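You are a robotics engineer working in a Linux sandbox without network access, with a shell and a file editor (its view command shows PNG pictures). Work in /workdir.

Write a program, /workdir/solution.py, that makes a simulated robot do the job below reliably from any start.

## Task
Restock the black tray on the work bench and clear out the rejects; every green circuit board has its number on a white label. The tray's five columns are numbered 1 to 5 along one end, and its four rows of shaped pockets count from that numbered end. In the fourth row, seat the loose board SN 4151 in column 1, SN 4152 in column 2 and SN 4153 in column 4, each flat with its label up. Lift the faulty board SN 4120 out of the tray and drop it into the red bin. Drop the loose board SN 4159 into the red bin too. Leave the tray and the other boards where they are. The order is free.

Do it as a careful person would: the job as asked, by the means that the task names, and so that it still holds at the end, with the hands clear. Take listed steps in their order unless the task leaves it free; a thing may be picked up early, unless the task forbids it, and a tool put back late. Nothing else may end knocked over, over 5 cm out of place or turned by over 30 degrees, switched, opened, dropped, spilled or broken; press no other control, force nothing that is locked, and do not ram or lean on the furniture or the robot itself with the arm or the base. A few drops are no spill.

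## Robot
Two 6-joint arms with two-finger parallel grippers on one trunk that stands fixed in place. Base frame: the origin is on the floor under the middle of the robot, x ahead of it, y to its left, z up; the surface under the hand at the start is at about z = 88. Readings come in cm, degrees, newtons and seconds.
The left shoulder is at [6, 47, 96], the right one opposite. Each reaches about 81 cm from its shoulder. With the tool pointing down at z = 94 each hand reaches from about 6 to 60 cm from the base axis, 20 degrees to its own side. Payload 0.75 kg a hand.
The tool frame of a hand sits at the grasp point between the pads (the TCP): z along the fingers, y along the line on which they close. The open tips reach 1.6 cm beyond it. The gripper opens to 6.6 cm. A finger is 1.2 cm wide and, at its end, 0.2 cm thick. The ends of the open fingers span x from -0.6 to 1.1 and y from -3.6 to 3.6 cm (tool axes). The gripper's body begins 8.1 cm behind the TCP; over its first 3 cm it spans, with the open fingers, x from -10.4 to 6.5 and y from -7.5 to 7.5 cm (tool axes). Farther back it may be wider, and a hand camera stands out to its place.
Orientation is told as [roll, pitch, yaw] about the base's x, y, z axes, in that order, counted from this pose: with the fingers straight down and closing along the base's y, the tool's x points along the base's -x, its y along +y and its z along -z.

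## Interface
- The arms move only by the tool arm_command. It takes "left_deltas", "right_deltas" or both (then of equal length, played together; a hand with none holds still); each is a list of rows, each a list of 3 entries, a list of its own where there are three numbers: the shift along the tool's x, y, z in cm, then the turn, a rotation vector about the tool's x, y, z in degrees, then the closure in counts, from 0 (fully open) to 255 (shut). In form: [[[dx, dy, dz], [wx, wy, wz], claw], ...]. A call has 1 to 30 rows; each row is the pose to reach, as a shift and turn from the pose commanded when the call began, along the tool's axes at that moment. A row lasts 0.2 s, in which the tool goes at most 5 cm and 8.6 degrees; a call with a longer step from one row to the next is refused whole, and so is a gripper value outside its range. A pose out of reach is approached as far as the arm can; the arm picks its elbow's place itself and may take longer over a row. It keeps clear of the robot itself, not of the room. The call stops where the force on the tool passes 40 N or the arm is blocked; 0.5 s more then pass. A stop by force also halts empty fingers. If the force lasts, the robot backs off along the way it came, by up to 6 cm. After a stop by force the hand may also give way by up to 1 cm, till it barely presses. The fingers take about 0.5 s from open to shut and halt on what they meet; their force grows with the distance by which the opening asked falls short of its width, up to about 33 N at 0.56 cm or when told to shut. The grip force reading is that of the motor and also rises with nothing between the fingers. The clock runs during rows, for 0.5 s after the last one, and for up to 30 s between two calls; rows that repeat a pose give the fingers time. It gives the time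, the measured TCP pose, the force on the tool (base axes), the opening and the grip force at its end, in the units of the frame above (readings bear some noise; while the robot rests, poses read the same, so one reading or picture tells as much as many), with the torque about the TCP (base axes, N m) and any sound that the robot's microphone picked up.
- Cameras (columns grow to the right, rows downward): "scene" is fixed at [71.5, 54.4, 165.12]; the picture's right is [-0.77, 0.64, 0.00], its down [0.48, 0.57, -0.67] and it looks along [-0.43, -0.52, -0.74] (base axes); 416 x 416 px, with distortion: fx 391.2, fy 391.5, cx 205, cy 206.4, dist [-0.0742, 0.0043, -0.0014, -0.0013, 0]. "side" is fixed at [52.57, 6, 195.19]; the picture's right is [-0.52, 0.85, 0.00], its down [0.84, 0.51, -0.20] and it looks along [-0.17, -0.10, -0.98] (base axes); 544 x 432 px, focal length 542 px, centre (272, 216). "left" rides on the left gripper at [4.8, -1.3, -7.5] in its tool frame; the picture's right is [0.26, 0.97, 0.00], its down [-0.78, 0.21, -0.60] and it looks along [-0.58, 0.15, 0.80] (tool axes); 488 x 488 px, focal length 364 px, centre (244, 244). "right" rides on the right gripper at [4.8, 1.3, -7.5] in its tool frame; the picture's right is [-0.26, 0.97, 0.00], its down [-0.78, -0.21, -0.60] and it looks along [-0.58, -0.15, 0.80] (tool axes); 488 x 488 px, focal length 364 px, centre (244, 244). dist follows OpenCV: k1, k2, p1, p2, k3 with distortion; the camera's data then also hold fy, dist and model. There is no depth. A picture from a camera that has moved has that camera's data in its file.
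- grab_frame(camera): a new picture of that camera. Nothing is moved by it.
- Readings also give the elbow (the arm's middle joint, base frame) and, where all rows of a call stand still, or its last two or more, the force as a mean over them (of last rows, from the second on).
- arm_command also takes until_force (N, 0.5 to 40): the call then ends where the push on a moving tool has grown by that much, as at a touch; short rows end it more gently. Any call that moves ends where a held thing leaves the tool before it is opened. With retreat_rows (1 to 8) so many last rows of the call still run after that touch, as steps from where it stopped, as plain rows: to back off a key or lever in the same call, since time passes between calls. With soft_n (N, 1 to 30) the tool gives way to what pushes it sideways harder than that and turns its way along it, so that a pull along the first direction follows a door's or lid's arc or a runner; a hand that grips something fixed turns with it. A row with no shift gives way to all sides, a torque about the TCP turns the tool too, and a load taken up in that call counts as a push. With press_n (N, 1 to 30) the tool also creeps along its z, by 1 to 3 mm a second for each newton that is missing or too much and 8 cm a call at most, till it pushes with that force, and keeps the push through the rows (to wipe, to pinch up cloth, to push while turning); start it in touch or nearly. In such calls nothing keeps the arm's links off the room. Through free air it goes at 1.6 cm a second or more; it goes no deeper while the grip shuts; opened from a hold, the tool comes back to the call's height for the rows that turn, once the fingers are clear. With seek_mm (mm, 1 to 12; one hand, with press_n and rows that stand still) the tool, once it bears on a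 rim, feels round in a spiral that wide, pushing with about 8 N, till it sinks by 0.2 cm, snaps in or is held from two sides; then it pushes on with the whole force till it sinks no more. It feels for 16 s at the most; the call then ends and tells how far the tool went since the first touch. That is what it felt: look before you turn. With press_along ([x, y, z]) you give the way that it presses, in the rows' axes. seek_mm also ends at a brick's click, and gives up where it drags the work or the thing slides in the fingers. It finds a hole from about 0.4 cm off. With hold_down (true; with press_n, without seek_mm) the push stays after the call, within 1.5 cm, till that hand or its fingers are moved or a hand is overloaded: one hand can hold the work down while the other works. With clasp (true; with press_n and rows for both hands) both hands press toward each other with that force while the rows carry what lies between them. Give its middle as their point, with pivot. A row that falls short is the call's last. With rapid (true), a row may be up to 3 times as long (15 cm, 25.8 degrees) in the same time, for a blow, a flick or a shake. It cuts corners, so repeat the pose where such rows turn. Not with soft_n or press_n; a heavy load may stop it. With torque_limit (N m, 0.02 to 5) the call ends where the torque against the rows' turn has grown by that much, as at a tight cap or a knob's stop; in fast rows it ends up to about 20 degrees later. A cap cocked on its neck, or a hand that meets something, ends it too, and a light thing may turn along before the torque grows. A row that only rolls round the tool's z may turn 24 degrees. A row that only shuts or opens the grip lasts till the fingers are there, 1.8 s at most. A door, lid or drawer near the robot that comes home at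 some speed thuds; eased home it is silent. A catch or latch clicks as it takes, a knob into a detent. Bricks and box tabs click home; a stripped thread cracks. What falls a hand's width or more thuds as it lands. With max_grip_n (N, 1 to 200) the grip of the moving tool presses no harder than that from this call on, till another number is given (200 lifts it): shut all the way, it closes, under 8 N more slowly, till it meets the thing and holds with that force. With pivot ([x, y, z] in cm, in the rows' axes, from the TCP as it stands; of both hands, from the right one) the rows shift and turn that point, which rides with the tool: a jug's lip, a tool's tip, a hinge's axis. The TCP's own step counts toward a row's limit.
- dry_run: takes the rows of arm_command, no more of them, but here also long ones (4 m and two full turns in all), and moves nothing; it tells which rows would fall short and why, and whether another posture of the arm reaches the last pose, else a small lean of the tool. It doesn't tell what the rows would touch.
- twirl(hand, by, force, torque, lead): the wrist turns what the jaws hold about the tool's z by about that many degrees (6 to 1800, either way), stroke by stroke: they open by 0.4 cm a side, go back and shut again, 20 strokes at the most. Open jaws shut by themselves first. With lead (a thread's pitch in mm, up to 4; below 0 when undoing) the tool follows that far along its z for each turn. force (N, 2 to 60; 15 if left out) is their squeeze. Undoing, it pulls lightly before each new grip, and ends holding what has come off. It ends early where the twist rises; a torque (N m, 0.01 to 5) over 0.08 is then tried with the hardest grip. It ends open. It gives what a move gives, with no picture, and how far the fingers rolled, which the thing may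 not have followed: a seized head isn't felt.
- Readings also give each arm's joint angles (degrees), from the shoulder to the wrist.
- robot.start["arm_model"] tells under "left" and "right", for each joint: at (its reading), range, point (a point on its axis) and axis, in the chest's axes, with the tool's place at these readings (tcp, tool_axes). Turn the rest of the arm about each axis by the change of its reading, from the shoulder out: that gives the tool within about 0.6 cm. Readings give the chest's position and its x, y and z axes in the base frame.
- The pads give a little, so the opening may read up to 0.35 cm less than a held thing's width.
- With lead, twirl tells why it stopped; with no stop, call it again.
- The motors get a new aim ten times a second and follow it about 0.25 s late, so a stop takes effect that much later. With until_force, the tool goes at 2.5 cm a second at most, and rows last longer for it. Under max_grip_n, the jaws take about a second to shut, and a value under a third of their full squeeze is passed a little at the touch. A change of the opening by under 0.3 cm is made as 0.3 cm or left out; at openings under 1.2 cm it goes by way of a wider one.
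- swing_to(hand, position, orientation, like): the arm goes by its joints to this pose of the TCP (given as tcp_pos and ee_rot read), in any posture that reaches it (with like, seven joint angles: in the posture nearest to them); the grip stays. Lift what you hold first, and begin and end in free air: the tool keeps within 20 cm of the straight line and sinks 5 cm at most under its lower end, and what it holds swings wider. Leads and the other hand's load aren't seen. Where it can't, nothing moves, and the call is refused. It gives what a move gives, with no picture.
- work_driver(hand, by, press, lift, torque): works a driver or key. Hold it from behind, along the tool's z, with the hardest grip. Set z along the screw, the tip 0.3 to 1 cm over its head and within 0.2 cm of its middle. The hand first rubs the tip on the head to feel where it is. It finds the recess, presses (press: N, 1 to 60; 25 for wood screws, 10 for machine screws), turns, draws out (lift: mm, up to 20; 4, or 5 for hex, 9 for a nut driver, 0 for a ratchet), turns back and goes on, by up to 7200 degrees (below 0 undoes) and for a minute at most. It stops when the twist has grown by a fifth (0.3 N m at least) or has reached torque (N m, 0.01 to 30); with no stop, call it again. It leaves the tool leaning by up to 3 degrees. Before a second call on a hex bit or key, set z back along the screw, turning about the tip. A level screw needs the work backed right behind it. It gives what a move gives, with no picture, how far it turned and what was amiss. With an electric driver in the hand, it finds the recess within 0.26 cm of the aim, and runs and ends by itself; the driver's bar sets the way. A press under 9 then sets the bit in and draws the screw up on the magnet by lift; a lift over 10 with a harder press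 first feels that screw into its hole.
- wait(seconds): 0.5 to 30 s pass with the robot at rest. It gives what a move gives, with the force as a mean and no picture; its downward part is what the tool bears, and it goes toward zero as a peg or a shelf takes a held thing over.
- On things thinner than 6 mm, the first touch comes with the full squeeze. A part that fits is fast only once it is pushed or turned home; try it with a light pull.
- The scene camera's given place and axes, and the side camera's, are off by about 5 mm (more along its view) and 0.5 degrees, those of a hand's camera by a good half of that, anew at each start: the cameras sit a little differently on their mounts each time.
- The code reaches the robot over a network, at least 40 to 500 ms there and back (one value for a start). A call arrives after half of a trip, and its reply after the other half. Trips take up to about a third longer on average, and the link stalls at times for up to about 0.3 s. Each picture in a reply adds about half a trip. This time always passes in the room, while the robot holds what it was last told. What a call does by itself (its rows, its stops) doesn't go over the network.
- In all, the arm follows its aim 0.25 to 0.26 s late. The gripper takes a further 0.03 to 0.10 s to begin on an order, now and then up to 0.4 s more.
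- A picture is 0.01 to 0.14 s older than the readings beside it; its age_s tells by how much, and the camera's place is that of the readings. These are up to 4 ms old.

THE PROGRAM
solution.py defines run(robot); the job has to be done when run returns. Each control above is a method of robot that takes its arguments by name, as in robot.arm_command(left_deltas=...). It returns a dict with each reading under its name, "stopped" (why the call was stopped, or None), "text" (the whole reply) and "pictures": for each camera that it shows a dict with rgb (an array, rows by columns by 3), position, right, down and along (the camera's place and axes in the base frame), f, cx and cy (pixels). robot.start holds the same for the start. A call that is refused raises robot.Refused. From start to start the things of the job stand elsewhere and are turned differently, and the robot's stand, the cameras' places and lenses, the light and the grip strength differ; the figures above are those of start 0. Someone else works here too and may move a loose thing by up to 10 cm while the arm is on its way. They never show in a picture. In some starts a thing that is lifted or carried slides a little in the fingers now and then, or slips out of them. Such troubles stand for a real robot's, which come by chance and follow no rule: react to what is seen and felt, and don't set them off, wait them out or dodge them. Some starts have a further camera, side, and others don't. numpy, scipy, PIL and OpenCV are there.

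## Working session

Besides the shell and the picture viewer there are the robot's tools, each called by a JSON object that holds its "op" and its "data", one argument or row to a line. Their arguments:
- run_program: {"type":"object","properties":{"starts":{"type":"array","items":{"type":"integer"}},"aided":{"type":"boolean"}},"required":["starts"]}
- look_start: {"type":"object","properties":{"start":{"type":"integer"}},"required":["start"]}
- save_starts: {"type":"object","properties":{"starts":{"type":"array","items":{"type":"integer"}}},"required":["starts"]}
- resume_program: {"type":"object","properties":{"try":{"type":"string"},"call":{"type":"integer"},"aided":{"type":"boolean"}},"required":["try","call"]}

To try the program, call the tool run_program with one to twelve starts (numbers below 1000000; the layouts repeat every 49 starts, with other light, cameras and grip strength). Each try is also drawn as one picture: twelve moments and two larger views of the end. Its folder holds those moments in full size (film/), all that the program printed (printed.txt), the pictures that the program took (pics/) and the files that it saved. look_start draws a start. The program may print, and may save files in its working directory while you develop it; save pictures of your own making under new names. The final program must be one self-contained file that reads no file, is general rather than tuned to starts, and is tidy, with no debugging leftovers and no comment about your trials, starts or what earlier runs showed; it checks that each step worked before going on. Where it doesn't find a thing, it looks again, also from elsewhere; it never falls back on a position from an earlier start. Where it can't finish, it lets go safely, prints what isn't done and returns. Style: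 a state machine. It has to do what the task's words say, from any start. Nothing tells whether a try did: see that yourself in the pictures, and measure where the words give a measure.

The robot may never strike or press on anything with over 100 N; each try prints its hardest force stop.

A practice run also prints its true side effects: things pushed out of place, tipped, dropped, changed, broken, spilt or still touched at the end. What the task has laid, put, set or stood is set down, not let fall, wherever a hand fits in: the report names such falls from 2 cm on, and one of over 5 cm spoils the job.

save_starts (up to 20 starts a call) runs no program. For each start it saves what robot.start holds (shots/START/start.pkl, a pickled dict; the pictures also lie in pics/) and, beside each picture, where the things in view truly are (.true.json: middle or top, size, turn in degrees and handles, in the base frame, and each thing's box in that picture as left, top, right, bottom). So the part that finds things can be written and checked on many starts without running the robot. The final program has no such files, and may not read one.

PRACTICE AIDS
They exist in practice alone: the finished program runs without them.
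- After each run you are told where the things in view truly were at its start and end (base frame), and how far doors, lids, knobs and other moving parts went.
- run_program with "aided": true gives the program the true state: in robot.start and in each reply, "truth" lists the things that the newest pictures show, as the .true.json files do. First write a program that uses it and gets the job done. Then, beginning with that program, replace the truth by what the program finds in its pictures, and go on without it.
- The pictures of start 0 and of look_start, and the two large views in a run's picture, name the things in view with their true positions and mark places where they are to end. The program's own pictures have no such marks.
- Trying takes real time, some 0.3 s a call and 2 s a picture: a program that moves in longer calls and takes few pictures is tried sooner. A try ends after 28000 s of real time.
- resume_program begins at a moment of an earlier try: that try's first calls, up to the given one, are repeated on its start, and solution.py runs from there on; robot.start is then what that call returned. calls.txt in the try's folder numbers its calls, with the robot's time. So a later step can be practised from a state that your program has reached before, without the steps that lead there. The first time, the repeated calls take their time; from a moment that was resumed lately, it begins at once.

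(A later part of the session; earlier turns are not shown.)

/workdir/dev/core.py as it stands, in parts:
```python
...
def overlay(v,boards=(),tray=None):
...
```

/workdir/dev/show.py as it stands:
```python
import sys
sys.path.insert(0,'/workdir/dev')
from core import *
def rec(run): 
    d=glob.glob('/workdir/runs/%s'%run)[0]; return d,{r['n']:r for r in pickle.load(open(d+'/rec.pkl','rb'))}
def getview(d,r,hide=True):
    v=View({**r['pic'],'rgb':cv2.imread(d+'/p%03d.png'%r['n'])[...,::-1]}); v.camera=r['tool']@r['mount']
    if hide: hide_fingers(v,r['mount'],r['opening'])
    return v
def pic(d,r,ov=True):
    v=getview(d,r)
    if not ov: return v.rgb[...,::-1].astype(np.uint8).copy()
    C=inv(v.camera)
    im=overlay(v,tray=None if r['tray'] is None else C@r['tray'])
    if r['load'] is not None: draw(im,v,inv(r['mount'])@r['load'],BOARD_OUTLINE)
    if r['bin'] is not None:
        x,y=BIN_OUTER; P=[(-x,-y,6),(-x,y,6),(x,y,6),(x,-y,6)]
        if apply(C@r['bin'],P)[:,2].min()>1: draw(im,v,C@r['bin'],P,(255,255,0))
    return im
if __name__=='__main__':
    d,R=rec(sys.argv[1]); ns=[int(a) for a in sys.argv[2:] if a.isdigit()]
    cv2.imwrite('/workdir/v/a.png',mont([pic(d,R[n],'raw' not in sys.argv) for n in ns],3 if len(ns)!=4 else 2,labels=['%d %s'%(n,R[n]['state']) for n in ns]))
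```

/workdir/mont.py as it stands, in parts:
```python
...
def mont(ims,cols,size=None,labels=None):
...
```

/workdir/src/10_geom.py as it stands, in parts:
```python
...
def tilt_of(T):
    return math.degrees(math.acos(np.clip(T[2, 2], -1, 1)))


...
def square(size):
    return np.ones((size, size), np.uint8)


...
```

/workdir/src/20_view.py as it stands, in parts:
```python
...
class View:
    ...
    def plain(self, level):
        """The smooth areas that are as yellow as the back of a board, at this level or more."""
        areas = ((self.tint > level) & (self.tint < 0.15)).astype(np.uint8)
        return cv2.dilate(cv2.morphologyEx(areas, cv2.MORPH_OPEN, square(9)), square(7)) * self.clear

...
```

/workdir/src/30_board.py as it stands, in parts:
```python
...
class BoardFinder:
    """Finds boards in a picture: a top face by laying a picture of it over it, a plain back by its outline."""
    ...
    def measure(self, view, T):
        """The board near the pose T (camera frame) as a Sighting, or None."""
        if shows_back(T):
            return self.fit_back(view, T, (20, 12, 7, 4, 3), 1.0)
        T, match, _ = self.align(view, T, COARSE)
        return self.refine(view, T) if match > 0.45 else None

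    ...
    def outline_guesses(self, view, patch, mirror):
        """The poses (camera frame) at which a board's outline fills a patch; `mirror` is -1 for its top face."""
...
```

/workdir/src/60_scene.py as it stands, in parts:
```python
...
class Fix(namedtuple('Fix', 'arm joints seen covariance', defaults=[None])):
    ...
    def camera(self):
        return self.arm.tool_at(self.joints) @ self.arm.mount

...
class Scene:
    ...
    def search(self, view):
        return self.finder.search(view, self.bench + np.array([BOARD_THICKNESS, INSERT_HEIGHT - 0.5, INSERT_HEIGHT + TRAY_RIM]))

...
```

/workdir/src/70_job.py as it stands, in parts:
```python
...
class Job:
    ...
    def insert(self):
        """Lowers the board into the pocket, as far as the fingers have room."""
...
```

```bash
cd /workdir && awk '$1>=104 && $1<=118' runs/017_start59/log.txt | cut -c1-230; awk '$1>=137 && $1<=144' runs/017_start59/log.txt | cut -c1-230; echo; grep -n "cal " runs/017_start59/log.txt | cut -c1-250; echo ---- earlier layout 10; grep -v "play n" runs/009_start10/log.txt | awk '/PREPARE 4152/{c++} c>=1' | head -24 | cut -c1-210; python3 dev/show.py 017_start59 31 32 33 34 49 50
```

```text
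 104  302.6     regrip 0.0 2.91 [0. 0. 0.] w0[0. 0. 0.] [4.11 2.92 8.64 7.68] in pocket [ 13.15 -49.09  -3.3 ]
 104  302.6 TAKE 4152
 105  305.7       play n9 [-0.17  2.02  8.09  1.08 -9.67 -0.13] err [-0.22  0.41 -0.45  0.23  0.09 -0.37] s0 [ 0.2   0.39  0.14 -0.2  -0.06  0.06] xyz [ 0.16 -0.11 -0.11]
 106  305.7   p32 r tcp[ 53.41 -48.43  93.06] op2.88 
 106  305.7     watch True 4152 [ 49.93 -49.93  88.35] rpy[   0.4    0.  -175.1] d0.07 tip [-0.11 -0.17  2.6 ] w0[-0.4 -0.5 -0.1]
 107  308.5       play n5 [ 0.    0.    2.96  0.21 -3.47  0.  ] err [-0.01  0.13 -0.19  0.49  0.52 -0.1 ] s0 [ 0.02  0.49  0.3  -0.03 -0.2   0.17] xyz [-0.09  0.15 -0.01]
 108  309.9       play n1 [ 0.    0.    0.   -0.45 -0.4   0.16] err [-0.03  0.03  0.37  0.44 -0.49 -0.16] s0 [ 0.03  0.36  0.3  -0.2  -0.2   0.2 ] xyz [-0.01  0.12 -0.21]
 109  311.3       play n1 [ 0.    0.    0.   -0.38  0.    0.  ] err [ 0.02  0.02 -0.   -0.32 -0.01  0.2 ] s0 [ 0.06  0.33 -0.07 -0.2   0.2   0.2 ] xyz [-0.   -0.09 -0.01]
 110  312.7       play n1 [0.   0.   0.   0.26 0.   0.  ] err [ 0.07  0.01  0.   -0.38 -0.    0.1 ] s0 [ 0.04  0.31 -0.07  0.12  0.2  -0.  ] xyz [-0.   -0.07 -0.01]
 111  314.1       play n1 [ 0.    0.   -0.47  0.23  0.62  0.  ] err [-0.05 -0.03  0.31  0.39 -0.07 -0.2 ] s0 [-0.03  0.3  -0.07  0.2   0.2  -0.1 ] xyz [-0.12  0.09 -0.13]
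 112  315.6       play n1 [ 0.    0.    0.   -0.27 -0.35  0.  ] err [-0.03  0.06 -0.13 -0.04  0.    0.  ] s0 [ 0.03  0.34 -0.3  -0.19  0.2   0.1 ] xyz [ 0.06 -0.04  0.02]
 113  315.6   p33 r tcp[ 53.27 -48.39  91.45] op2.88 
 113  315.6     watch True 4152 [ 49.93 -49.94  88.35] rpy[   0.6    0.1 -175. ] d0.01 tip [-0.05 -0.06  0.99] w0[ 0.1 -0.8 -0. ]
 114  317.9       play n3 [ 0.    0.    1.99  0.   -2.62  0.  ] err [-0.   -0.56 -0.62 -0.    0.1  -0.  ] s0 [ 0.06  0.28 -0.17 -0.16 -0.2   0.1 ] xyz [ 0.33 -0.01  0.77]
 115  319.7       play n3 [ 0.    0.    1.55  0.   -1.28  0.  ] err [-0.04 -0.62 -0.5   0.09 -0.19  0.  ] s0 [ 0.06  0.84  0.3  -0.16 -0.2   0.1 ] xyz [ 0.38 -0.01  0.77]
 116  321.5       play n3 [0.   0.92 0.   0.   0.8  0.  ] err [-0.03 -0.97  0.11 -0.01 -0.47 -0.  ] s0 [ 0.09  0.9   0.3  -0.2  -0.01  0.1 ] xyz [ 0.19 -0.04  0.75]
 116  321.5 SETBACK take something is in the right hand's way
 116  321.5 RECOVER 4152
 117  323.9       play n6 [-0.   -1.64 -3.32 -0.01  4.95  0.02] err [0.04 1.52 1.1  0.02 0.24 0.28] s0 [ 0.13  0.9   0.19 -0.19  0.2   0.1 ] xyz [-0.68  0.06 -1.81]
 118  326.9       play n9 [-0.   -2.48 -9.22 -0.01 11.7   0.05] err [-0.02  0.73  0.11  0.   -0.03  0.15] s0 [ 0.09 -0.9  -0.3  -0.2  -0.04 -0.08] xyz [ 0.   -0.01 -0.65]
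 118  326.9 INSPECT 4152
 137  372.1   p38 r tcp[ 52.93 -48.7   93.31] op4.88 
 137  372.1     watch True 4152 [ 50.01 -49.87  88.38] rpy[   0.6    0.1 -175. ] d0.05 tip [0.06 0.04 2.81] w2[-0.2 -1.2 -5.9]
 138  374.9       play n5 [ 0.    0.    3.37  0.   -4.66  0.  ] err [ 0.06  0.21 -0.81  0.13  0.4   0.1 ] s0 [ 0.13  0.16 -0.16 -0.08 -0.2   0.17] xyz [0.26 0.09 0.24]
 139  376.5       play n2 [ 0.    0.    0.43 -0.21  0.    0.  ] err [ 0.03  0.01  0.34 -0.08 -0.53 -0.  ] s0 [ 0.06 -0.05  0.3  -0.2  -0.2   0.07] xyz [ 0.01  0.   -0.17]
 140  376.5   p39 r tcp[ 52.95 -48.67  91.45] op4.88 
 140  376.5     watch True 4152 [ 50.   -49.85  88.37] rpy[   0.7    0.1 -175. ] d0.02 tip [-0.01  0.02  0.98] w2[-0.5  0.  -6. ]
 141  378.8       play n3 [ 0.    0.    1.98  0.   -2.77  0.  ] err [ 0.01 -0.87 -0.1   0.   -0.01 -0.1 ] s0 [ 0.03 -0.06 -0.04 -0.12  0.2   0.07] xyz [0.13 0.   0.76]
 142  380.6       play n3 [0.   0.96 0.   0.   0.   0.16] err [-0.06 -1.04  0.21  0.18 -0.4  -0.26] s0 [ 0.02  0.81  0.3  -0.12 -0.19  0.17] xyz [0.13 0.01 0.75]
 143  382.4       play n3 [0.   0.9  0.   0.   0.24 0.16] err [-0.   -0.88  0.03  0.   -0.32  0.34] s0 [ 0.08  0.9   0.09 -0.2   0.2   0.2 ] xyz [ 0.18 -0.    0.71]
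 143  382.4 SETBACK take something is in the right hand's way
 143  382.4 RECOVER 4152
 144  384.9       play n6 [ 0.   -1.66 -3.29  0.03  4.96 -0.09] err [-0.02  1.57  0.85  0.06  0.11  0.09] s0 [ 0.08  0.9   0.06 -0.2   0.2  -0.14] xyz [-0.52  0.02 -1.72]

35:  26   68.5     cal [-0.    0.16 -0.46  1.38  0.66 -3.88] [ 0.  0.  0. -0. -0. -0.] 88.04 rms 0.17 [ 54.4  -15.66  92.43] rpy[ 0.1 -0.1 -0.2] [array([ 0.37, -0.01, -0.25]), array([-0.11, -0.04,  0.34])]
49:  39  107.3     cal [-0.09 -0.41  0.15  1.4   0.64 -4.06] [-0.78 -0.5   0.48  1.28  1.94 -0.18] 88.22 rms 0.20 [ 54.33 -15.46  92.57] rpy[ 0.1 -0.  -0.3] [array([ 0.37, -0.01, -0.25]), array([-0.11, -0.04,  0.34])]
---- earlier layout 10
 101  238.5 PREPARE 4152
 101  238.5     grip ('right', -90, np.float64(0.0), np.float64(2.91), array([ 0.,  0., -0.]), '-90[0. 0. 0.]', array([4.33, 7.49, 8.66, 7.91]))
 106  255.8   p36 r tcp[ 36.97 -26.19 101.6 ] op6.55 tray d[-0.02 -0.02 -0.07] 0.43 sd[0.02 0.01 0.03] 
 108  258.7   p37 r tcp[ 33.13 -23.72  98.91] op6.55 tray d[ 0.02 -0.03  0.02] 0.23 sd[0.02 0.03 0.08] 
 108  258.7     green 0.0
 108  258.7 APPROACH 4152
 114  277.0   p38 r tcp[ 53.24 -48.02  99.02] op2.86 tray d[0.11 0.03 0.27] 0.22 sd[0.16 0.3  0.28] 
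 114  277.0     watch True 4152 [ 49.8  -49.61  88.44] rpy[   0.    -0.2 -175.3] d0.12 tip [-0.1  -0.03  8.48] -90[-0.1 -0.7  0.1]
 114  277.0 TAKE 4152
 117  281.3   p39 r tcp[ 53.12 -48.02  93.24] op2.86 
 117  281.3     watch True 4152 [ 49.83 -49.66  88.43] rpy[  -0.1   -0.3 -175.3] d0.06 tip [ 0.04 -0.08  2.71] -90[-0.6  0.  -0.3]
 122  287.3   p40 r tcp[ 53.15 -48.13  91.48] op2.86 
 122  287.3     watch True 4152 [ 49.83 -49.67  88.41] rpy[  -0.3   -0.3 -175.2] d0.02 tip [-0.02  0.03  0.97] -90[0.7 0.6 0.1]
 124  289.1   p41 r tcp[ 53.06 -48.15  90.58] op2.86 
 124  289.1     watch True 4152 [ 49.85 -49.69  88.42] rpy[  -0.5   -0.3 -175.2] d0.02 tip [0.06 0.03 0.07] -90[1.2 0.9 0.1]
 125  290.9 LIFT 4152
 127  293.1   p42 r tcp[ 52.91 -48.08  91.57] op1.59 tip@board[-0.04  0.03  0.03] r-90[1.4 1.3 0. ] 
 127  293.1 CARRY_TO_POCKET 4152
 132  311.5   p43 r tcp[ 33.27 -23.57 100.03] op1.59 tray d[-0.02 -0.   -0.01] 0.07 sd[0.02 0.03 0.08] tip@board[-0.05  0.05  0.07] r-90[1.4 1.1 0.1] 
 132  311.5 LINE_UP 4152
 134  313.8   p44 r tcp[ 33.47 -23.72  97.  ] op1.59 tray d[-0.02  0.01  0.01] 0.07 sd[0.02 0.03 0.07] tip@board[-0.05  0.05  0.07] r-90[1.4 1.1 0.1] 
 134  313.8     errors h3.20 mean [0.11 0.14 0.14] max [0.12 0.15 0.18] zmin 0.08
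 136  316.0   p45 r tcp[ 33.4  -23.79  95.61] op1.59 tray d[-0.    0.    0.01] 0.09 sd[0.02 0.03 0.06] tip@board[-0.04  0.04  0.07] r-90[1.4 1.1 0.1] 
 136  316.0     errors h1.75 mean [-0.03  0.01  0.02] max [0.03 0.03 0.2 ] zmin -0.13
```

View /workdir/v/a.png

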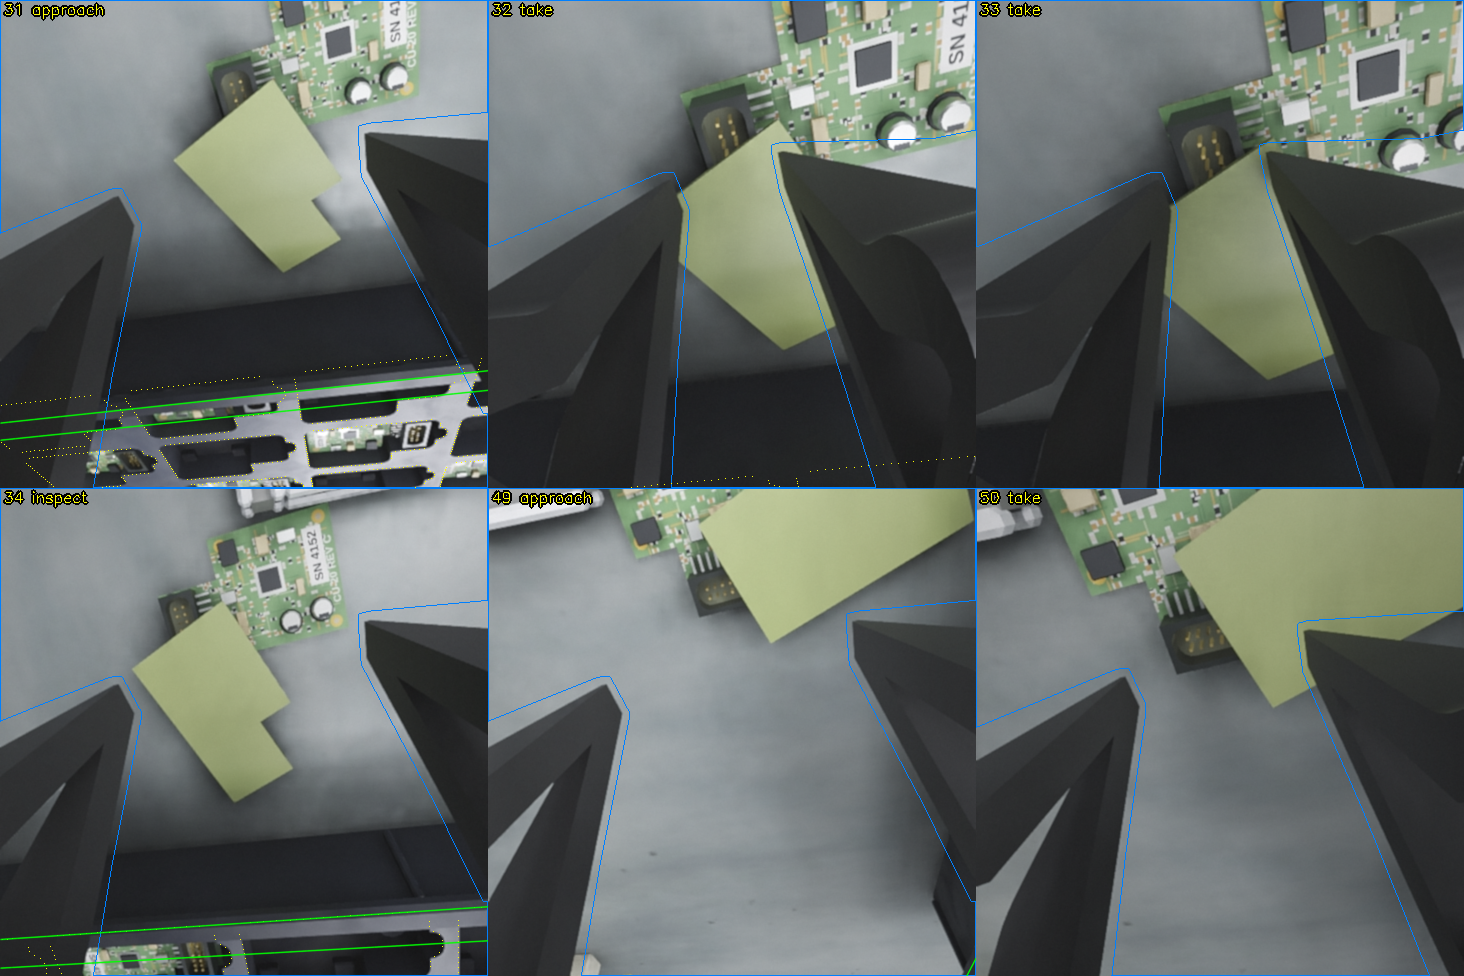

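```bash
cd /workdir && grep -v "play n" runs/017_start59/log.txt | awk '$1>=70 && $1<=92' | cut -c1-330; echo ....; grep -v "play n" runs/017_start59/log.txt | grep -n "scan\|SETBACK\|PREPARE\|TURN_OVER\|LAY_ASIDE" | awk '$2>=248' | cut -c1-300 | head -70
```

```text
  75  209.4   p25 r tcp[ 51.16 -40.04  90.43] op2.90 
  75  209.4     watch True 4151 [ 47.76 -41.26  88.33] rpy[  0.2  -0.2 178.5] d0.04 tip [0.   0.06 0.01] w0[-0.1 -0.   0.1]
  76  211.8 LIFT 4151
  78  214.2   p26 r tcp[ 51.25 -39.99  92.  ] op1.57 tip@board[ 0.03 -0.03 -0.03] w0[-0.3 -0.2  0. ] 
  78  214.2 CARRY_TO_POCKET 4151
  81  222.5 DROPPED 4151 [ 44.93 -37.95  98.5 ]
  81  222.5 SETBACK carry_to_pocket (drop)
  81  222.5 RECOVER 4151
  83  226.7 SEEK 4151
  88  242.4   p27 r tcp[ 45.21 -42.03 108.59] op6.58 tray d[ 0.01  0.1  -0.09] 0.27 sd[0.08 0.07 0.27] 
  88  242.4     scan [((46.5, 10.6, 88.4), 0, 0, None), ((46.5, 19.5, 88.4), 0, 0, None), ((50.0, -49.8, 88.3), -175, 1, None)] [(3, 5), (2, 1), (3, 4), (2, 4), (4, 3), (4, 5), (3, 2)]
  88  242.4 INSPECT 4151
  92  261.7   p28 r tcp[ 49.64 -46.19  99.49] op6.58 
  92  261.7     watch True 4152 [ 49.92 -49.95  88.37] rpy[   1.3    0.2 -175. ] d0.18 tip [ 0.82 -2.67  9.36] w4[-0.1 19.   0.2]
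  92  261.7 PREPARE 4152
  92  261.7     grip ('right', '0.0 2.91', '[0. 0. 0.] w0[0. 0. 0.]', array([4.36, 3.27, 8.8 , 7.9 ]))
....
184: 248  666.7 SETBACK take the board has moved
189: 254  682.2 PREPARE 4152
201: 266  715.9 SETBACK take the board has moved
206: 272  731.4 PREPARE 4152
218: 285  766.6 SETBACK take the board has moved
223: 291  782.1 PREPARE 4152
235: 306  820.5 SETBACK take the board has moved
245: 319  857.4 PREPARE 4153
253: 328  881.4 SETBACK approach the board is no longer where it was
258: 331  888.5     scan [((46.5, 19.5, 88.4), 0, 0, None), ((50.2, -49.9, 88.4), -175, 1, 4152), ((49.3, 9.6, 88.4), 2, 0, 4153)] [(3, 5), (2, 1), (3, 4), (2, 4), (4, 3), (4, 5), (3, 2)]
262: 333  897.6 PREPARE 4153
284: 365  952.2 SETBACK carry_to_pocket (drop)
288: 370  961.9     scan [((50.2, -49.9, 88.4), -175, 1, 4152), ((49.0, 11.1, 88.3), -5, 0, None)] [(2, 1), (3, 4), (2, 4), (4, 3), (3, 2), (3, 5), (4, 5)]
297: 379  989.0 PREPARE 4153
319: 419 1057.9 SETBACK carry_to_pocket (drop)
323: 424 1067.6     scan [((50.2, -49.9, 88.4), -175, 1, 4152), ((49.2, 11.2, 88.3), -5, 0, None)] [(2, 1), (3, 4), (2, 4), (4, 3), (3, 2), (4, 5), (3, 5)]
332: 433 1095.5 PREPARE 4153
373: 478 1191.0 PREPARE 4120
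392: 503 1247.7 SETBACK carry_to_bin (drop)
396: 508 1259.4     scan [((50.2, -49.9, 88.4), -175, 1, 4152), ((46.6, 19.6, 88.3), 0, 0, None), ((34.3, 13.9, 89.9), 60, 175, None)] [(2, 1), (3, 4), (2, 4), (4, 3), (3, 2), (3, 5), (4, 4)]
400: 510 1269.0 PREPARE 4151
417: 529 1304.6 TURN_OVER 4151
418: 529 1304.6 LAY_ASIDE 4151
422: 541 1337.7 PREPARE 4151
439: 561 1373.5 TURN_OVER 4151
443: 571 1397.4 LAY_ASIDE 4151
447: 585 1431.7 PREPARE 4120
466: 611 1492.5 SETBACK carry_to_bin (drop)
470: 618 1508.8     scan [((50.2, -49.9, 88.4), -175, 1, 4152), ((49.6, 11.4, 88.3), -93, 0, None)] [(2, 1), (3, 4), (2, 4), (4, 3), (3, 2), (4, 4), (3, 5)]
474: 621 1524.3 PREPARE 4120
501: 662 1622.2     scan [((50.2, -49.9, 88.4), -175, 1, 4152), ((46.5, 19.5, 88.3), 0, 1, None), ((33.7, 14.5, 88.7), -91, 1, None)] [(2, 1), (3, 4), (2, 4), (4, 3), (3, 2), (4, 4), (3, 5)]
505: 665 1634.0 PREPARE 4159
526: 692 1687.6 SETBACK carry_to_bin (drop)
530: 697 1697.7     scan [((50.2, -49.9, 88.4), -175, 1, 4152), ((48.6, 22.7, 88.4), -79, 0, None), ((33.8, 14.6, 88.7), -91, 1, None)] [(2, 1), (3, 4), (2, 4), (4, 3), (3, 2), (4, 4), (3, 5)]
534: 700 1710.0 PREPARE 4159
553: 726 1772.8 SETBACK carry_to_bin (drop)
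557: 732 1787.3     scan [((50.2, -49.9, 88.4), -175, 1, 4152), ((33.2, 17.2, 90.5), -15, 178, None)] [(2, 1), (3, 4), (2, 4), (4, 3), (3, 2), (4, 4), (3, 5)]
561: 734 1793.3 PREPARE 4151
580: 756 1830.8 TURN_OVER 4151
584: 767 1870.5 SETBACK turn_over the left arm was stopped: stopped in row 9 (left hand): the held thing left the tool; the commanded pose is now the measured one
588: 774 1892.2     scan [((50.2, -49.9, 88.4), -175, 1, 4152), ((33.8, 14.7, 88.7), -89, 1, None), ((38.9, 0.1, 92.7), 10, 14, None)] [(2, 1), (3, 4), (2, 4), (4, 3), (3, 2), (4, 4), (3, 5)]
595: 780 1914.3 PREPARE 4159
623: 817 2001.5     scan [((50.1, -49.8, 88.4), -175, 0, 4152), ((33.9, 14.7, 88.7), -89, 1, 4120), ((51.5, -44.1, 90.0), -66, 179, None)] [(2, 1), (3, 4), (2, 4), (4, 3), (3, 2), (4, 4), (3, 5)]
627: 821 2017.4 PREPARE 4151
643: 842 2064.6 TURN_OVER 4151
647: 852 2091.1 LAY_ASIDE 4151
656: 875 2163.4 PREPARE 4151
676: 900 2216.5 SETBACK carry_to_pocket (drop)
680: 905 2228.2     scan [((33.9, 14.7, 88.7), -89, 1, 4120), ((51.9, -44.7, 89.3), -62, 12, None), ((50.2, -49.8, 88.4), -176, 1, None)] [(2, 1), (3, 4), (2, 4), (4, 3), (3, 2), (4, 4), (3, 5)]
689: 916 2267.4 PREPARE 4151
```

```bash
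cd /workdir && cat > dev/t45.py <<'EOF'
from show import *
run=sys.argv[1]; d,R=rec(run); F=BoardFinder(); ims=[]
for n in map(int,sys.argv[2:]):
    r=R[n]; v=getview(d,r)
    found=F.search(v,r['bench']+np.array([.16,3.85,7.55]))
    print(n,[((v.camera@s.pose)[:3,3],round(tilt_of(v.camera@s.pose)),round(s.match,2)) for s in found])
    im=overlay(v,found); m=v.plain(0.04); m2=v.plain(0.012)
    im2=v.rgb[...,::-1].astype(np.uint8).copy(); im2[m2>0]=(255,0,0); im2[m>0]=(255,0,255)
    for mask in (m,m2):
        count, labels, stats, _ = cv2.connectedComponentsWithStats(cv2.morphologyEx(mask, cv2.MORPH_OPEN, square(11)))
        for l in range(1,count):
            if stats[l,4]>1200:
                print(' patch',stats[l])
                for T in F.outline_guesses(v,(labels==l).astype(np.uint8),1):
                    s=F.measure(v,T); print('   ',(v.camera@T)[:3,3],round(tilt_of(v.camera@T)),s and ((v.camera@s.pose)[:3,3],round(tilt_of(v.camera@s.pose)),round(s.match,2),round(s.share,2)))
    ims+=[im,im2]
cv2.imwrite('/workdir/v/a.png',mont(ims,2 if len(ims)<6 else 4))
EOF
python3 dev/t45.py 017_start59 27 28
```

```text
27 [(array([ 49.97, -49.78,  88.32]), 1, 0.74)]
 patch [ 317   95   68  140 4999]
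    [ 50.23 -42.1   95.86] 122 None
    [ 49.9  -42.48  96.37] 104 None
    [ 51.2  -43.57  91.92] 134 None
    [ 50.86 -43.45  92.55] 111 None
 patch [ 317   95   68  140 4999]
    [ 50.23 -42.1   95.86] 122 None
    [ 49.9  -42.48  96.37] 104 None
    [ 51.2  -43.57  91.92] 134 None
    [ 50.86 -43.45  92.55] 111 None
28 [(array([ 49.92, -49.95,  88.37]), 1, 0.81), (array([ 52.17, -44.3 ,  89.65]), 178, np.float64(0.98))]
 patch [  124   118   156   193 17459]
    [ 52.11 -44.9   90.04] 147 (array([ 52.17, -44.3 ,  89.65]), 178, np.float64(0.98), 1.0)
    [ 52.07 -44.44  89.9 ] 171 (array([ 52.16, -44.29,  89.66]), 178, np.float64(0.98), 1.0)
    [ 52.48 -45.63  93.13] 138 None
    [ 51.51 -45.27  93.87] 115 None
 patch [  124   118   156   193 17459]
    [ 52.11 -44.9   90.04] 147 (array([ 52.17, -44.3 ,  89.65]), 178, np.float64(0.98), 1.0)
    [ 52.07 -44.44  89.9 ] 171 (array([ 52.16, -44.29,  89.66]), 178, np.float64(0.98), 1.0)
    [ 52.48 -45.63  93.13] 138 None
    [ 51.51 -45.27  93.87] 115 None
```

View /workdir/v/a.png

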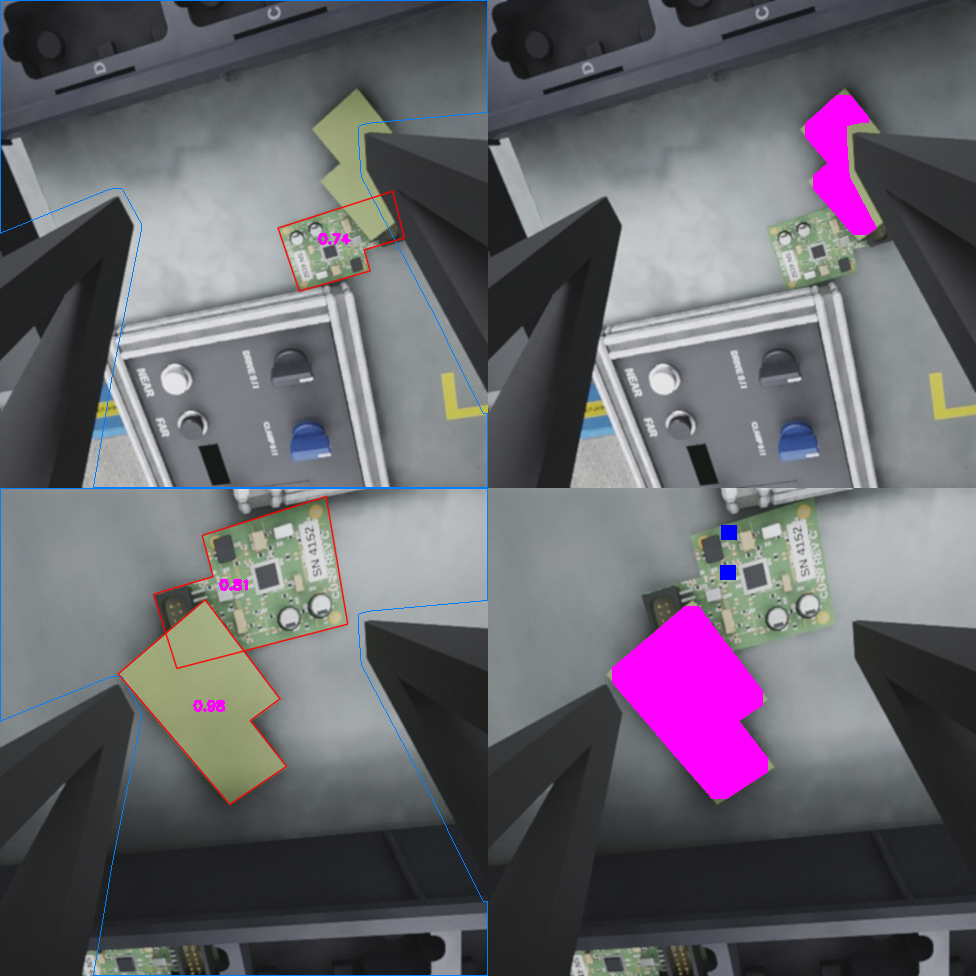

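```bash
cd /workdir && for s in 67 82; do echo == $s; grep -v "play n" runs/017_start$s/log.txt | grep -B6 -A1 "no room" | head -24 | cut -c1-260; done; echo; grep -v "play n" runs/017_start82/log.txt | grep "scan\|SETBACK\|PREPARE\|TURN_OVER\|LAY_ASIDE\|DROPPED" | cut -c1-220 | sed -n 8,60p
```

```text
== 67
 312  835.1   p91 r tcp[ 45.83 -26.04  99.09] op6.59 tray d[ 0.04  0.12 -0.02] 0.48 sd[0.03 0.02 0.06] 
 312  835.1     watch True None [ 45.64 -30.31  89.19] rpy[ 179.7    3.4 -179.8] d0.19 tip [ 1.13 -2.34  8.83] w11[-3.  20.6 -1.5]
 312  835.1 PREPARE 4152
 312  835.1     grip None
 312  835.1     grip None
 312  835.1     grip None
 312  835.1 SETBACK prepare the fingers have no room at the board
 312  835.1 RECOVER 4152
--
 315  842.2   p92 r tcp[ 45.69 -26.24  99.06] op6.59 tray d[ 0.   -0.02  0.02] 0.05 sd[0.02 0.02 0.04] 
 315  842.2     watch True None [ 45.63 -30.33  89.21] rpy[-179.6    3.6 -179.8] d0.03 tip [ 0.86 -2.2   8.82] w11[-3.3 19.8 -0.8]
 315  842.2 PREPARE 4152
 315  842.2     grip None
 315  842.2     grip None
 315  842.2     grip None
 315  842.2 SETBACK prepare the fingers have no room at the board
 315  842.2 RECOVER 4152
--
 318  849.3   p93 r tcp[ 45.8  -26.46  99.38] op6.59 tray d[ 0.01 -0.01 -0.01] 0.05 sd[0.02 0.01 0.04] 
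 318  849.3     watch True None [ 45.63 -30.35  89.16] rpy[-179.9    4.1 -179.7] d0.06 tip [ 0.71 -2.41  9.16] w11[-3.9 19.8 -0.5]
 318  849.3 PREPARE 4152
 318  849.3     grip None
 318  849.3     grip None
 318  849.3     grip None
== 82
 449  997.0   p130 l tcp[32.85  7.66 99.4 ] op6.58 tray d[-0.    0.02 -0.06] 0.15 sd[0.03 0.03 0.07] 
 449  997.0     watch True None [32.68 11.38 88.95] rpy[-179.7    4.6   -1.7] d0.09 tip [ 0.51 -2.02  9.42] w11[-4.6 19.2 -0.5]
 449  997.0 PREPARE 4152
 449  997.0     grip None
 449  997.0     grip None
 449  997.0     grip None
 449  997.0 SETBACK prepare the fingers have no room at the board
 449  997.0 RECOVER 4152
--
 453 1005.9   p131 l tcp[32.89  7.79 99.78] op6.58 tray d[0.02 0.02 0.  ] 0.05 sd[0.03 0.02 0.06] 
 453 1005.9     watch True None [32.7  11.41 88.94] rpy[-179.7    4.5   -1.7] d0.03 tip [ 0.42 -2.02  9.8 ] w11[-4.9 18.7 -0.7]
 453 1005.9 PREPARE 4152
 453 1005.9     grip None
 453 1005.9     grip None
 453 1005.9     grip None
 453 1005.9 SETBACK prepare the fingers have no room at the board
 453 1005.9 RECOVER 4152
--
 456 1014.2   p132 l tcp[32.92  7.75 99.65] op6.58 tray d[-0.   -0.03  0.02] 0.06 sd[0.02 0.02 0.05] 
 456 1014.2     watch True None [32.69 11.37 88.96] rpy[-179.6    4.3   -1.7] d0.04 tip [ 0.41 -1.95  9.66] w11[-4.6 18.8 -0.5]
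 456 1014.2 PREPARE 4152
 456 1014.2     grip None
 456 1014.2     grip None
 456 1014.2     grip None

  86  222.4 PREPARE 4153
 116  273.1 DROPPED 4153 [35.08 -4.01 98.15]
 116  273.1 SETBACK carry_to_pocket (drop)
 121  281.1     scan [((45.8, -37.9, 87.7), 0, 1, None), ((31.4, -47.2, 87.8), -106, 2, None), ((44.7, 23.1, 88.0), 0, 0, None), ((37.2, 0.2, 92.5), 0, 1, None)] [(2, 4), (2, 1), (3, 4), (4, 3)]
 126  301.4 PREPARE 4153
 177  384.2 PREPARE 4151
 187  401.0 SETBACK take the board has moved
 192  409.9     scan [((31.4, -47.2, 87.8), -106, 2, None), ((44.7, 23.1, 88.0), 0, 0, None), ((45.7, -37.9, 87.9), 0, 0, 4151), ((39.5, -38.7, 88.0), -1, 1, None)] [(2, 4), (2, 1), (3, 4), (4, 3), (4, 4)]
 194  413.9     scan [((31.4, -47.2, 87.8), -106, 2, None), ((44.7, 23.1, 88.0), 0, 0, None), ((45.7, -37.9, 87.9), 0, 0, 4151), ((39.5, -38.7, 88.0), 0, 0, None)] [(2, 4), (2, 1), (3, 4), (4, 3), (4, 4)]
 196  418.3 PREPARE 4151
 214  444.9 DROPPED 4151 [ 39.29 -39.04  95.54]
 214  444.9 SETBACK carry_to_pocket (drop)
 219  453.5     scan [((44.7, 23.1, 88.0), 0, 0, None), ((39.4, -38.8, 88.0), -4, 1, None), ((31.4, -47.1, 88.0), -106, 0, None)] [(2, 4), (2, 1), (3, 4), (4, 3), (4, 4)]
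 230  487.1 PREPARE 4151
 289  596.2 PREPARE 4152
 318  672.4 DROPPED 4152 [ 27.81 -32.51  97.74]
 318  672.4 SETBACK carry_to_pocket (drop)
 324  689.2     scan [((44.7, 23.1, 88.0), 0, 0, None)] [(2, 4), (2, 1), (3, 4), (4, 3), (4, 4)]
 327  699.2     scan [((44.7, 23.1, 88.0), 0, 0, None)] [(2, 4), (2, 1), (3, 4), (4, 3), (4, 4), (4, 1)]
 334  723.8     scan [((44.7, 23.1, 88.0), 0, 0, None)] [(2, 4), (2, 1), (3, 4), (4, 3), (4, 4), (4, 1), (3, 2)]
 338  740.1     scan [((44.7, 23.1, 88.0), 0, 0, None)] [(2, 4), (2, 1), (3, 4), (4, 3), (4, 4), (4, 1), (3, 2)]
 340  745.6     scan [((44.7, 23.1, 88.0), 0, 0, None)] [(2, 4), (2, 1), (3, 4), (4, 3), (4, 4), (4, 1), (3, 2)]
 343  756.5     scan [((44.7, 23.1, 88.0), 0, 0, None)] [(2, 4), (2, 1), (3, 4), (4, 3), (4, 4), (4, 1), (3, 2)]
 345  762.7     scan [((44.7, 23.1, 88.0), 0, 0, None)] [(2, 4), (2, 1), (3, 4), (4, 3), (4, 4), (4, 1), (3, 2)]
 349  775.7 PREPARE 4159
 368  813.5 DROPPED 4159 [39.2  22.24 98.31]
 368  813.5 SETBACK carry_to_bin (drop)
 373  821.8     scan [((41.8, 17.7, 88.0), 30, 1, None)] [(2, 4), (2, 1), (3, 4), (4, 3), (4, 4), (4, 1), (3, 2), (3, 5), (4, 5)]
 375  828.5 PREPARE 4159
 392  860.2 DROPPED 4159 [36.54 19.21 97.91]
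 392  860.2 SETBACK carry_to_bin (drop)
 397  869.0     scan [] [(2, 4), (2, 1), (3, 4), (4, 3), (4, 4), (4, 1), (3, 2), (3, 5), (4, 5)]
 400  880.2     scan [] [(2, 4), (2, 1), (3, 4), (4, 3), (4, 4), (4, 1), (3, 2), (3, 5), (4, 5)]
 402  887.6     scan [] [(2, 4), (2, 1), (3, 4), (4, 3), (4, 4), (4, 1), (3, 2), (3, 5), (4, 5)]
 406  903.4     scan [] [(2, 4), (2, 1), (3, 4), (4, 3), (4, 4), (4, 1), (3, 2), (3, 5), (4, 5)]
 408  909.2     scan [] [(2, 4), (2, 1), (3, 4), (4, 3), (4, 4), (4, 1), (3, 2), (3, 5), (4, 5)]
 411  922.9     scan [] [(2, 4), (2, 1), (3, 4), (4, 3), (4, 4), (4, 1), (3, 2), (3, 5), (4, 5)]
 413  927.3     scan [] [(2, 4), (2, 1), (3, 4), (4, 3), (4, 4), (4, 1), (3, 2), (3, 5), (4, 5)]
 416  937.1 PREPARE 4120
 442  983.2 DROPPED 4120 [30.79 16.84 98.03]
 442  983.2 SETBACK carry_to_bin (drop)
 447  991.6     scan [((32.7, 11.4, 89.0), -2, 175, None)] [(2, 4), (2, 1), (3, 4), (4, 3), (4, 4), (4, 1), (3, 2), (3, 5)]
 449  997.0 PREPARE 4152
 449  997.0 SETBACK prepare the fingers have no room at the board
 453 1005.9 PREPARE 4152
 453 1005.9 SETBACK prepare the fingers have no room at the board
 456 1014.2 PREPARE 4152
 456 1014.2 SETBACK prepare the fingers have no room at the board
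 459 1023.0 PREPARE 4159
 462 1031.3 SETBACK prepare the fingers have no room at the board
 466 1048.3 PREPARE 4159
 469 1056.7 SETBACK prepare the fingers have no room at the board
 473 1073.4 PREPARE 4159
```

```bash
cd /workdir && grep -v "play n" runs/017_start82/log.txt | awk '$1>=392 && $1<=414' | grep " p[0-9]" | cut -c1-80;  grep -v "play n" runs/017_start82/log.txt | awk '$1>=318 && $1<=345' | grep " p[0-9]" | cut -c1-80; python3 - <<'EOF'
import sys; sys.path.insert(0,'/workdir/dev')
from show import *
d,R=rec('017_start82'); d2,R2=rec('017_start67')
ns=[n for n,r in R.items() if r['state']=='seek' and 392<=r['calls']<=414]; m=[n for n,r in R.items() if r['state']=='seek' and 318<=r['calls']<=345]
ims=[pic(d2,R2[91])]+[pic(d,R[n]) for n in [130,m[0]]+ns[:6]]
cv2.imwrite('/workdir/v/a.png',mont(ims,3,labels=['67 p91','82 p130','82 p%d'%m[0]]+['82 p%d'%n for n in ns[:6]]))
EOF
```

```text
 397  869.0   p115 l tcp[ 36.25  15.23 107.8 ] op6.61 tray d[-0.01 -0.05  0.02] 
 400  880.2   p116 l tcp[ 40.61  19.28 106.76] op6.61 
 402  887.6   p117 l tcp[ 38.    23.09 106.91] op6.61 
 406  903.4   p118 l tcp[ 36.37  24.01 106.98] op6.61 tray d[-0.02  0.05  0.01] 
 408  909.2   p119 l tcp[ 31.92  11.   108.4 ] op6.61 tray d[ 0.05 -0.09 -0.08] 
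 411  922.9   p120 l tcp[ 43.66  23.28 107.95] op6.61 
 413  927.3   p121 l tcp[ 31.46  19.1  107.19] op6.61 
 324  689.2   p92 r tcp[ 28.14 -36.51 106.52] op6.61 
 327  699.2   p93 r tcp[ 31.79 -31.97 106.4 ] op6.61 tray d[ 0.15 -0.13 -0.02] 0
 330  709.6   p94 r tcp[ 35.29 -29.82  99.15] op6.61 tray d[-0.01  0.08  0.06] 0
 334  723.8   p95 r tcp[ 28.63 -28.62 106.5 ] op6.61 tray d[-0.01 -0.15 -0.09] 0
 338  740.1   p96 r tcp[ 28.28 -27.51 106.55] op6.61 tray d[-0.04  0.08  0.12] 0
 340  745.6   p97 r tcp[ 28.09 -45.48 106.31] op6.61 
 343  756.5   p98 r tcp[ 40.76 -31.94 106.44] op6.61 tray d[ 0.09  0.16 -0.08] 0
 345  762.7   p99 r tcp[ 22.7  -31.9  106.59] op6.61 tray d[ 0.01 -0.24  0.05] 0
```

View /workdir/v/a.png

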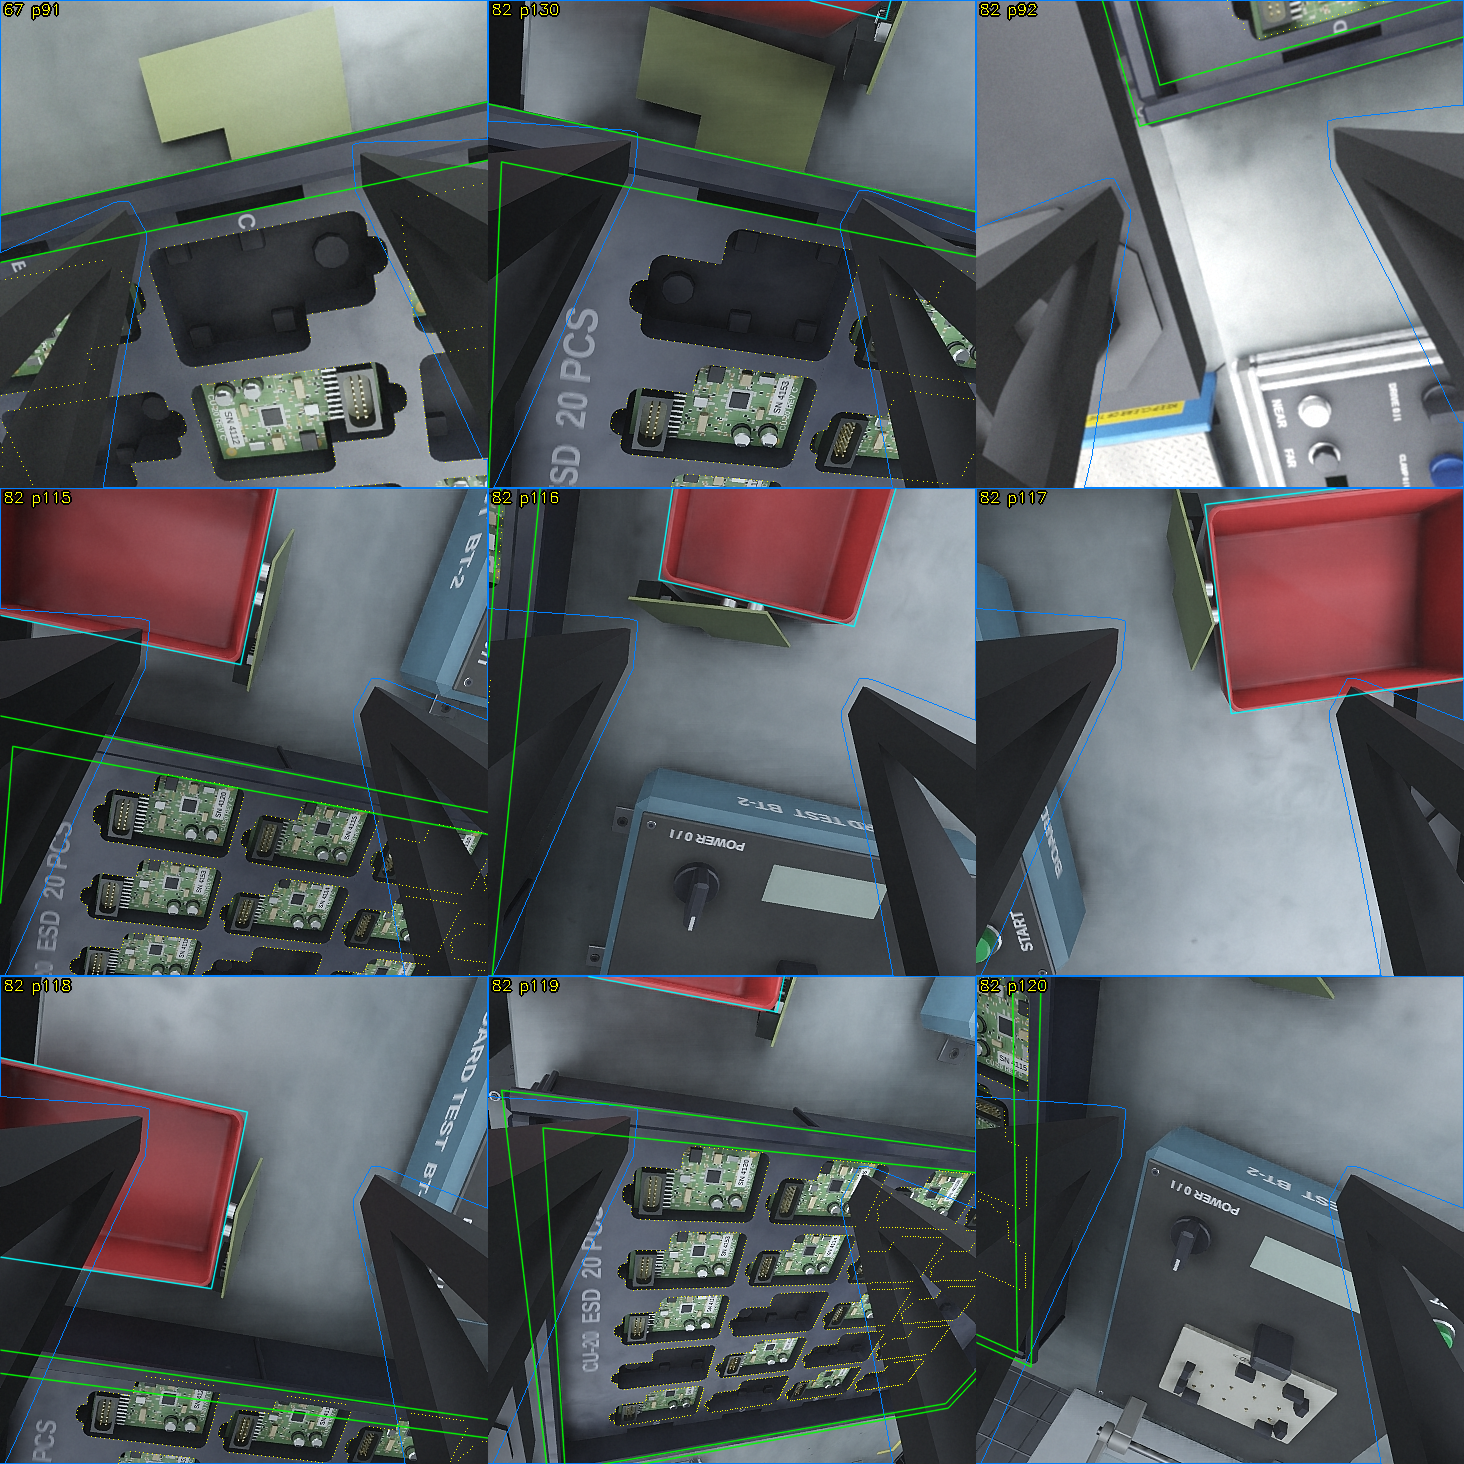

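```bash
cd /workdir && python3 dev/t45.py 017_start82 115 116 117 121 2>&1 | cut -c1-150; for r in runs/017_*; do grep -h "watch True" $r/log.txt | python3 -c "
import sys,re
seen=set()
for l in sys.stdin:
    m=re.search(r'\[([^\]]*)\] rpy\[([^\]]*)\]',l); p=[float(x) for x in m.group(1).split()]; a=[float(x) for x in m.group(2).split()]
    import math
    t=math.degrees(math.acos(math.cos(math.radians(a[0]))*math.cos(math.radians(a[1]))))
    k=(round(p[0]/3),round(p[1]/3),round(t/15))
    if t>20 and k not in seen: seen.add(k); print('$r'[5:],l.split()[0],p,round(t))
"; done
```

```text
115 [(array([46.24,  2.7 , 91.  ]), 0, 0.78), (array([46.23, -4.62, 91.03]), 0, 0.77), (array([35.01,  2.82, 91.16]), 1, 0.83), (array([35.03, -4.57, 
116 []
117 []
121 []
017_start54 196 [39.78, 24.66, 88.89] 175
017_start54 557 [32.4, 14.61, 92.35] 21
017_start56 370 [44.39, -29.38, 89.0] 176
017_start56 612 [45.18, 12.89, 92.31] 22
017_start56 645 [44.85, 13.31, 92.37] 23
017_start56 748 [56.39, 29.42, 88.85] 176
017_start59 510 [34.35, 13.77, 89.84] 176
017_start59 541 [49.3, 11.09, 89.41] 177
017_start59 734 [33.27, 17.18, 90.44] 179
017_start59 821 [51.76, -44.08, 89.57] 178
017_start65 147 [43.14, 34.96, 89.03] 176
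017_start67 312 [45.64, -30.31, 89.19] 177
017_start67 325 [45.67, -30.48, 89.09] 169
017_start67 415 [35.36, 8.19, 92.62] 22
017_start70 113 [47.07, 20.2, 94.05] 37
017_start70 220 [50.24, 31.86, 88.74] 175
017_start70 503 [40.82, 19.3, 93.28] 35
017_start78 322 [38.3, -16.58, 93.7] 33
017_start78 477 [36.28, 14.83, 92.87] 21
017_start81 497 [45.08, -23.91, 93.26] 32
017_start82 449 [32.68, 11.38, 88.95] 175
017_start86 194 [47.46, -29.91, 89.25] 176
017_start86 572 [27.14, 31.77, 90.4] 168
017_start87 113 [50.32, 25.17, 89.21] 175
017_start87 145 [52.76, 22.85, 89.17] 177
017_start87 507 [42.84, 12.29, 92.34] 21
```

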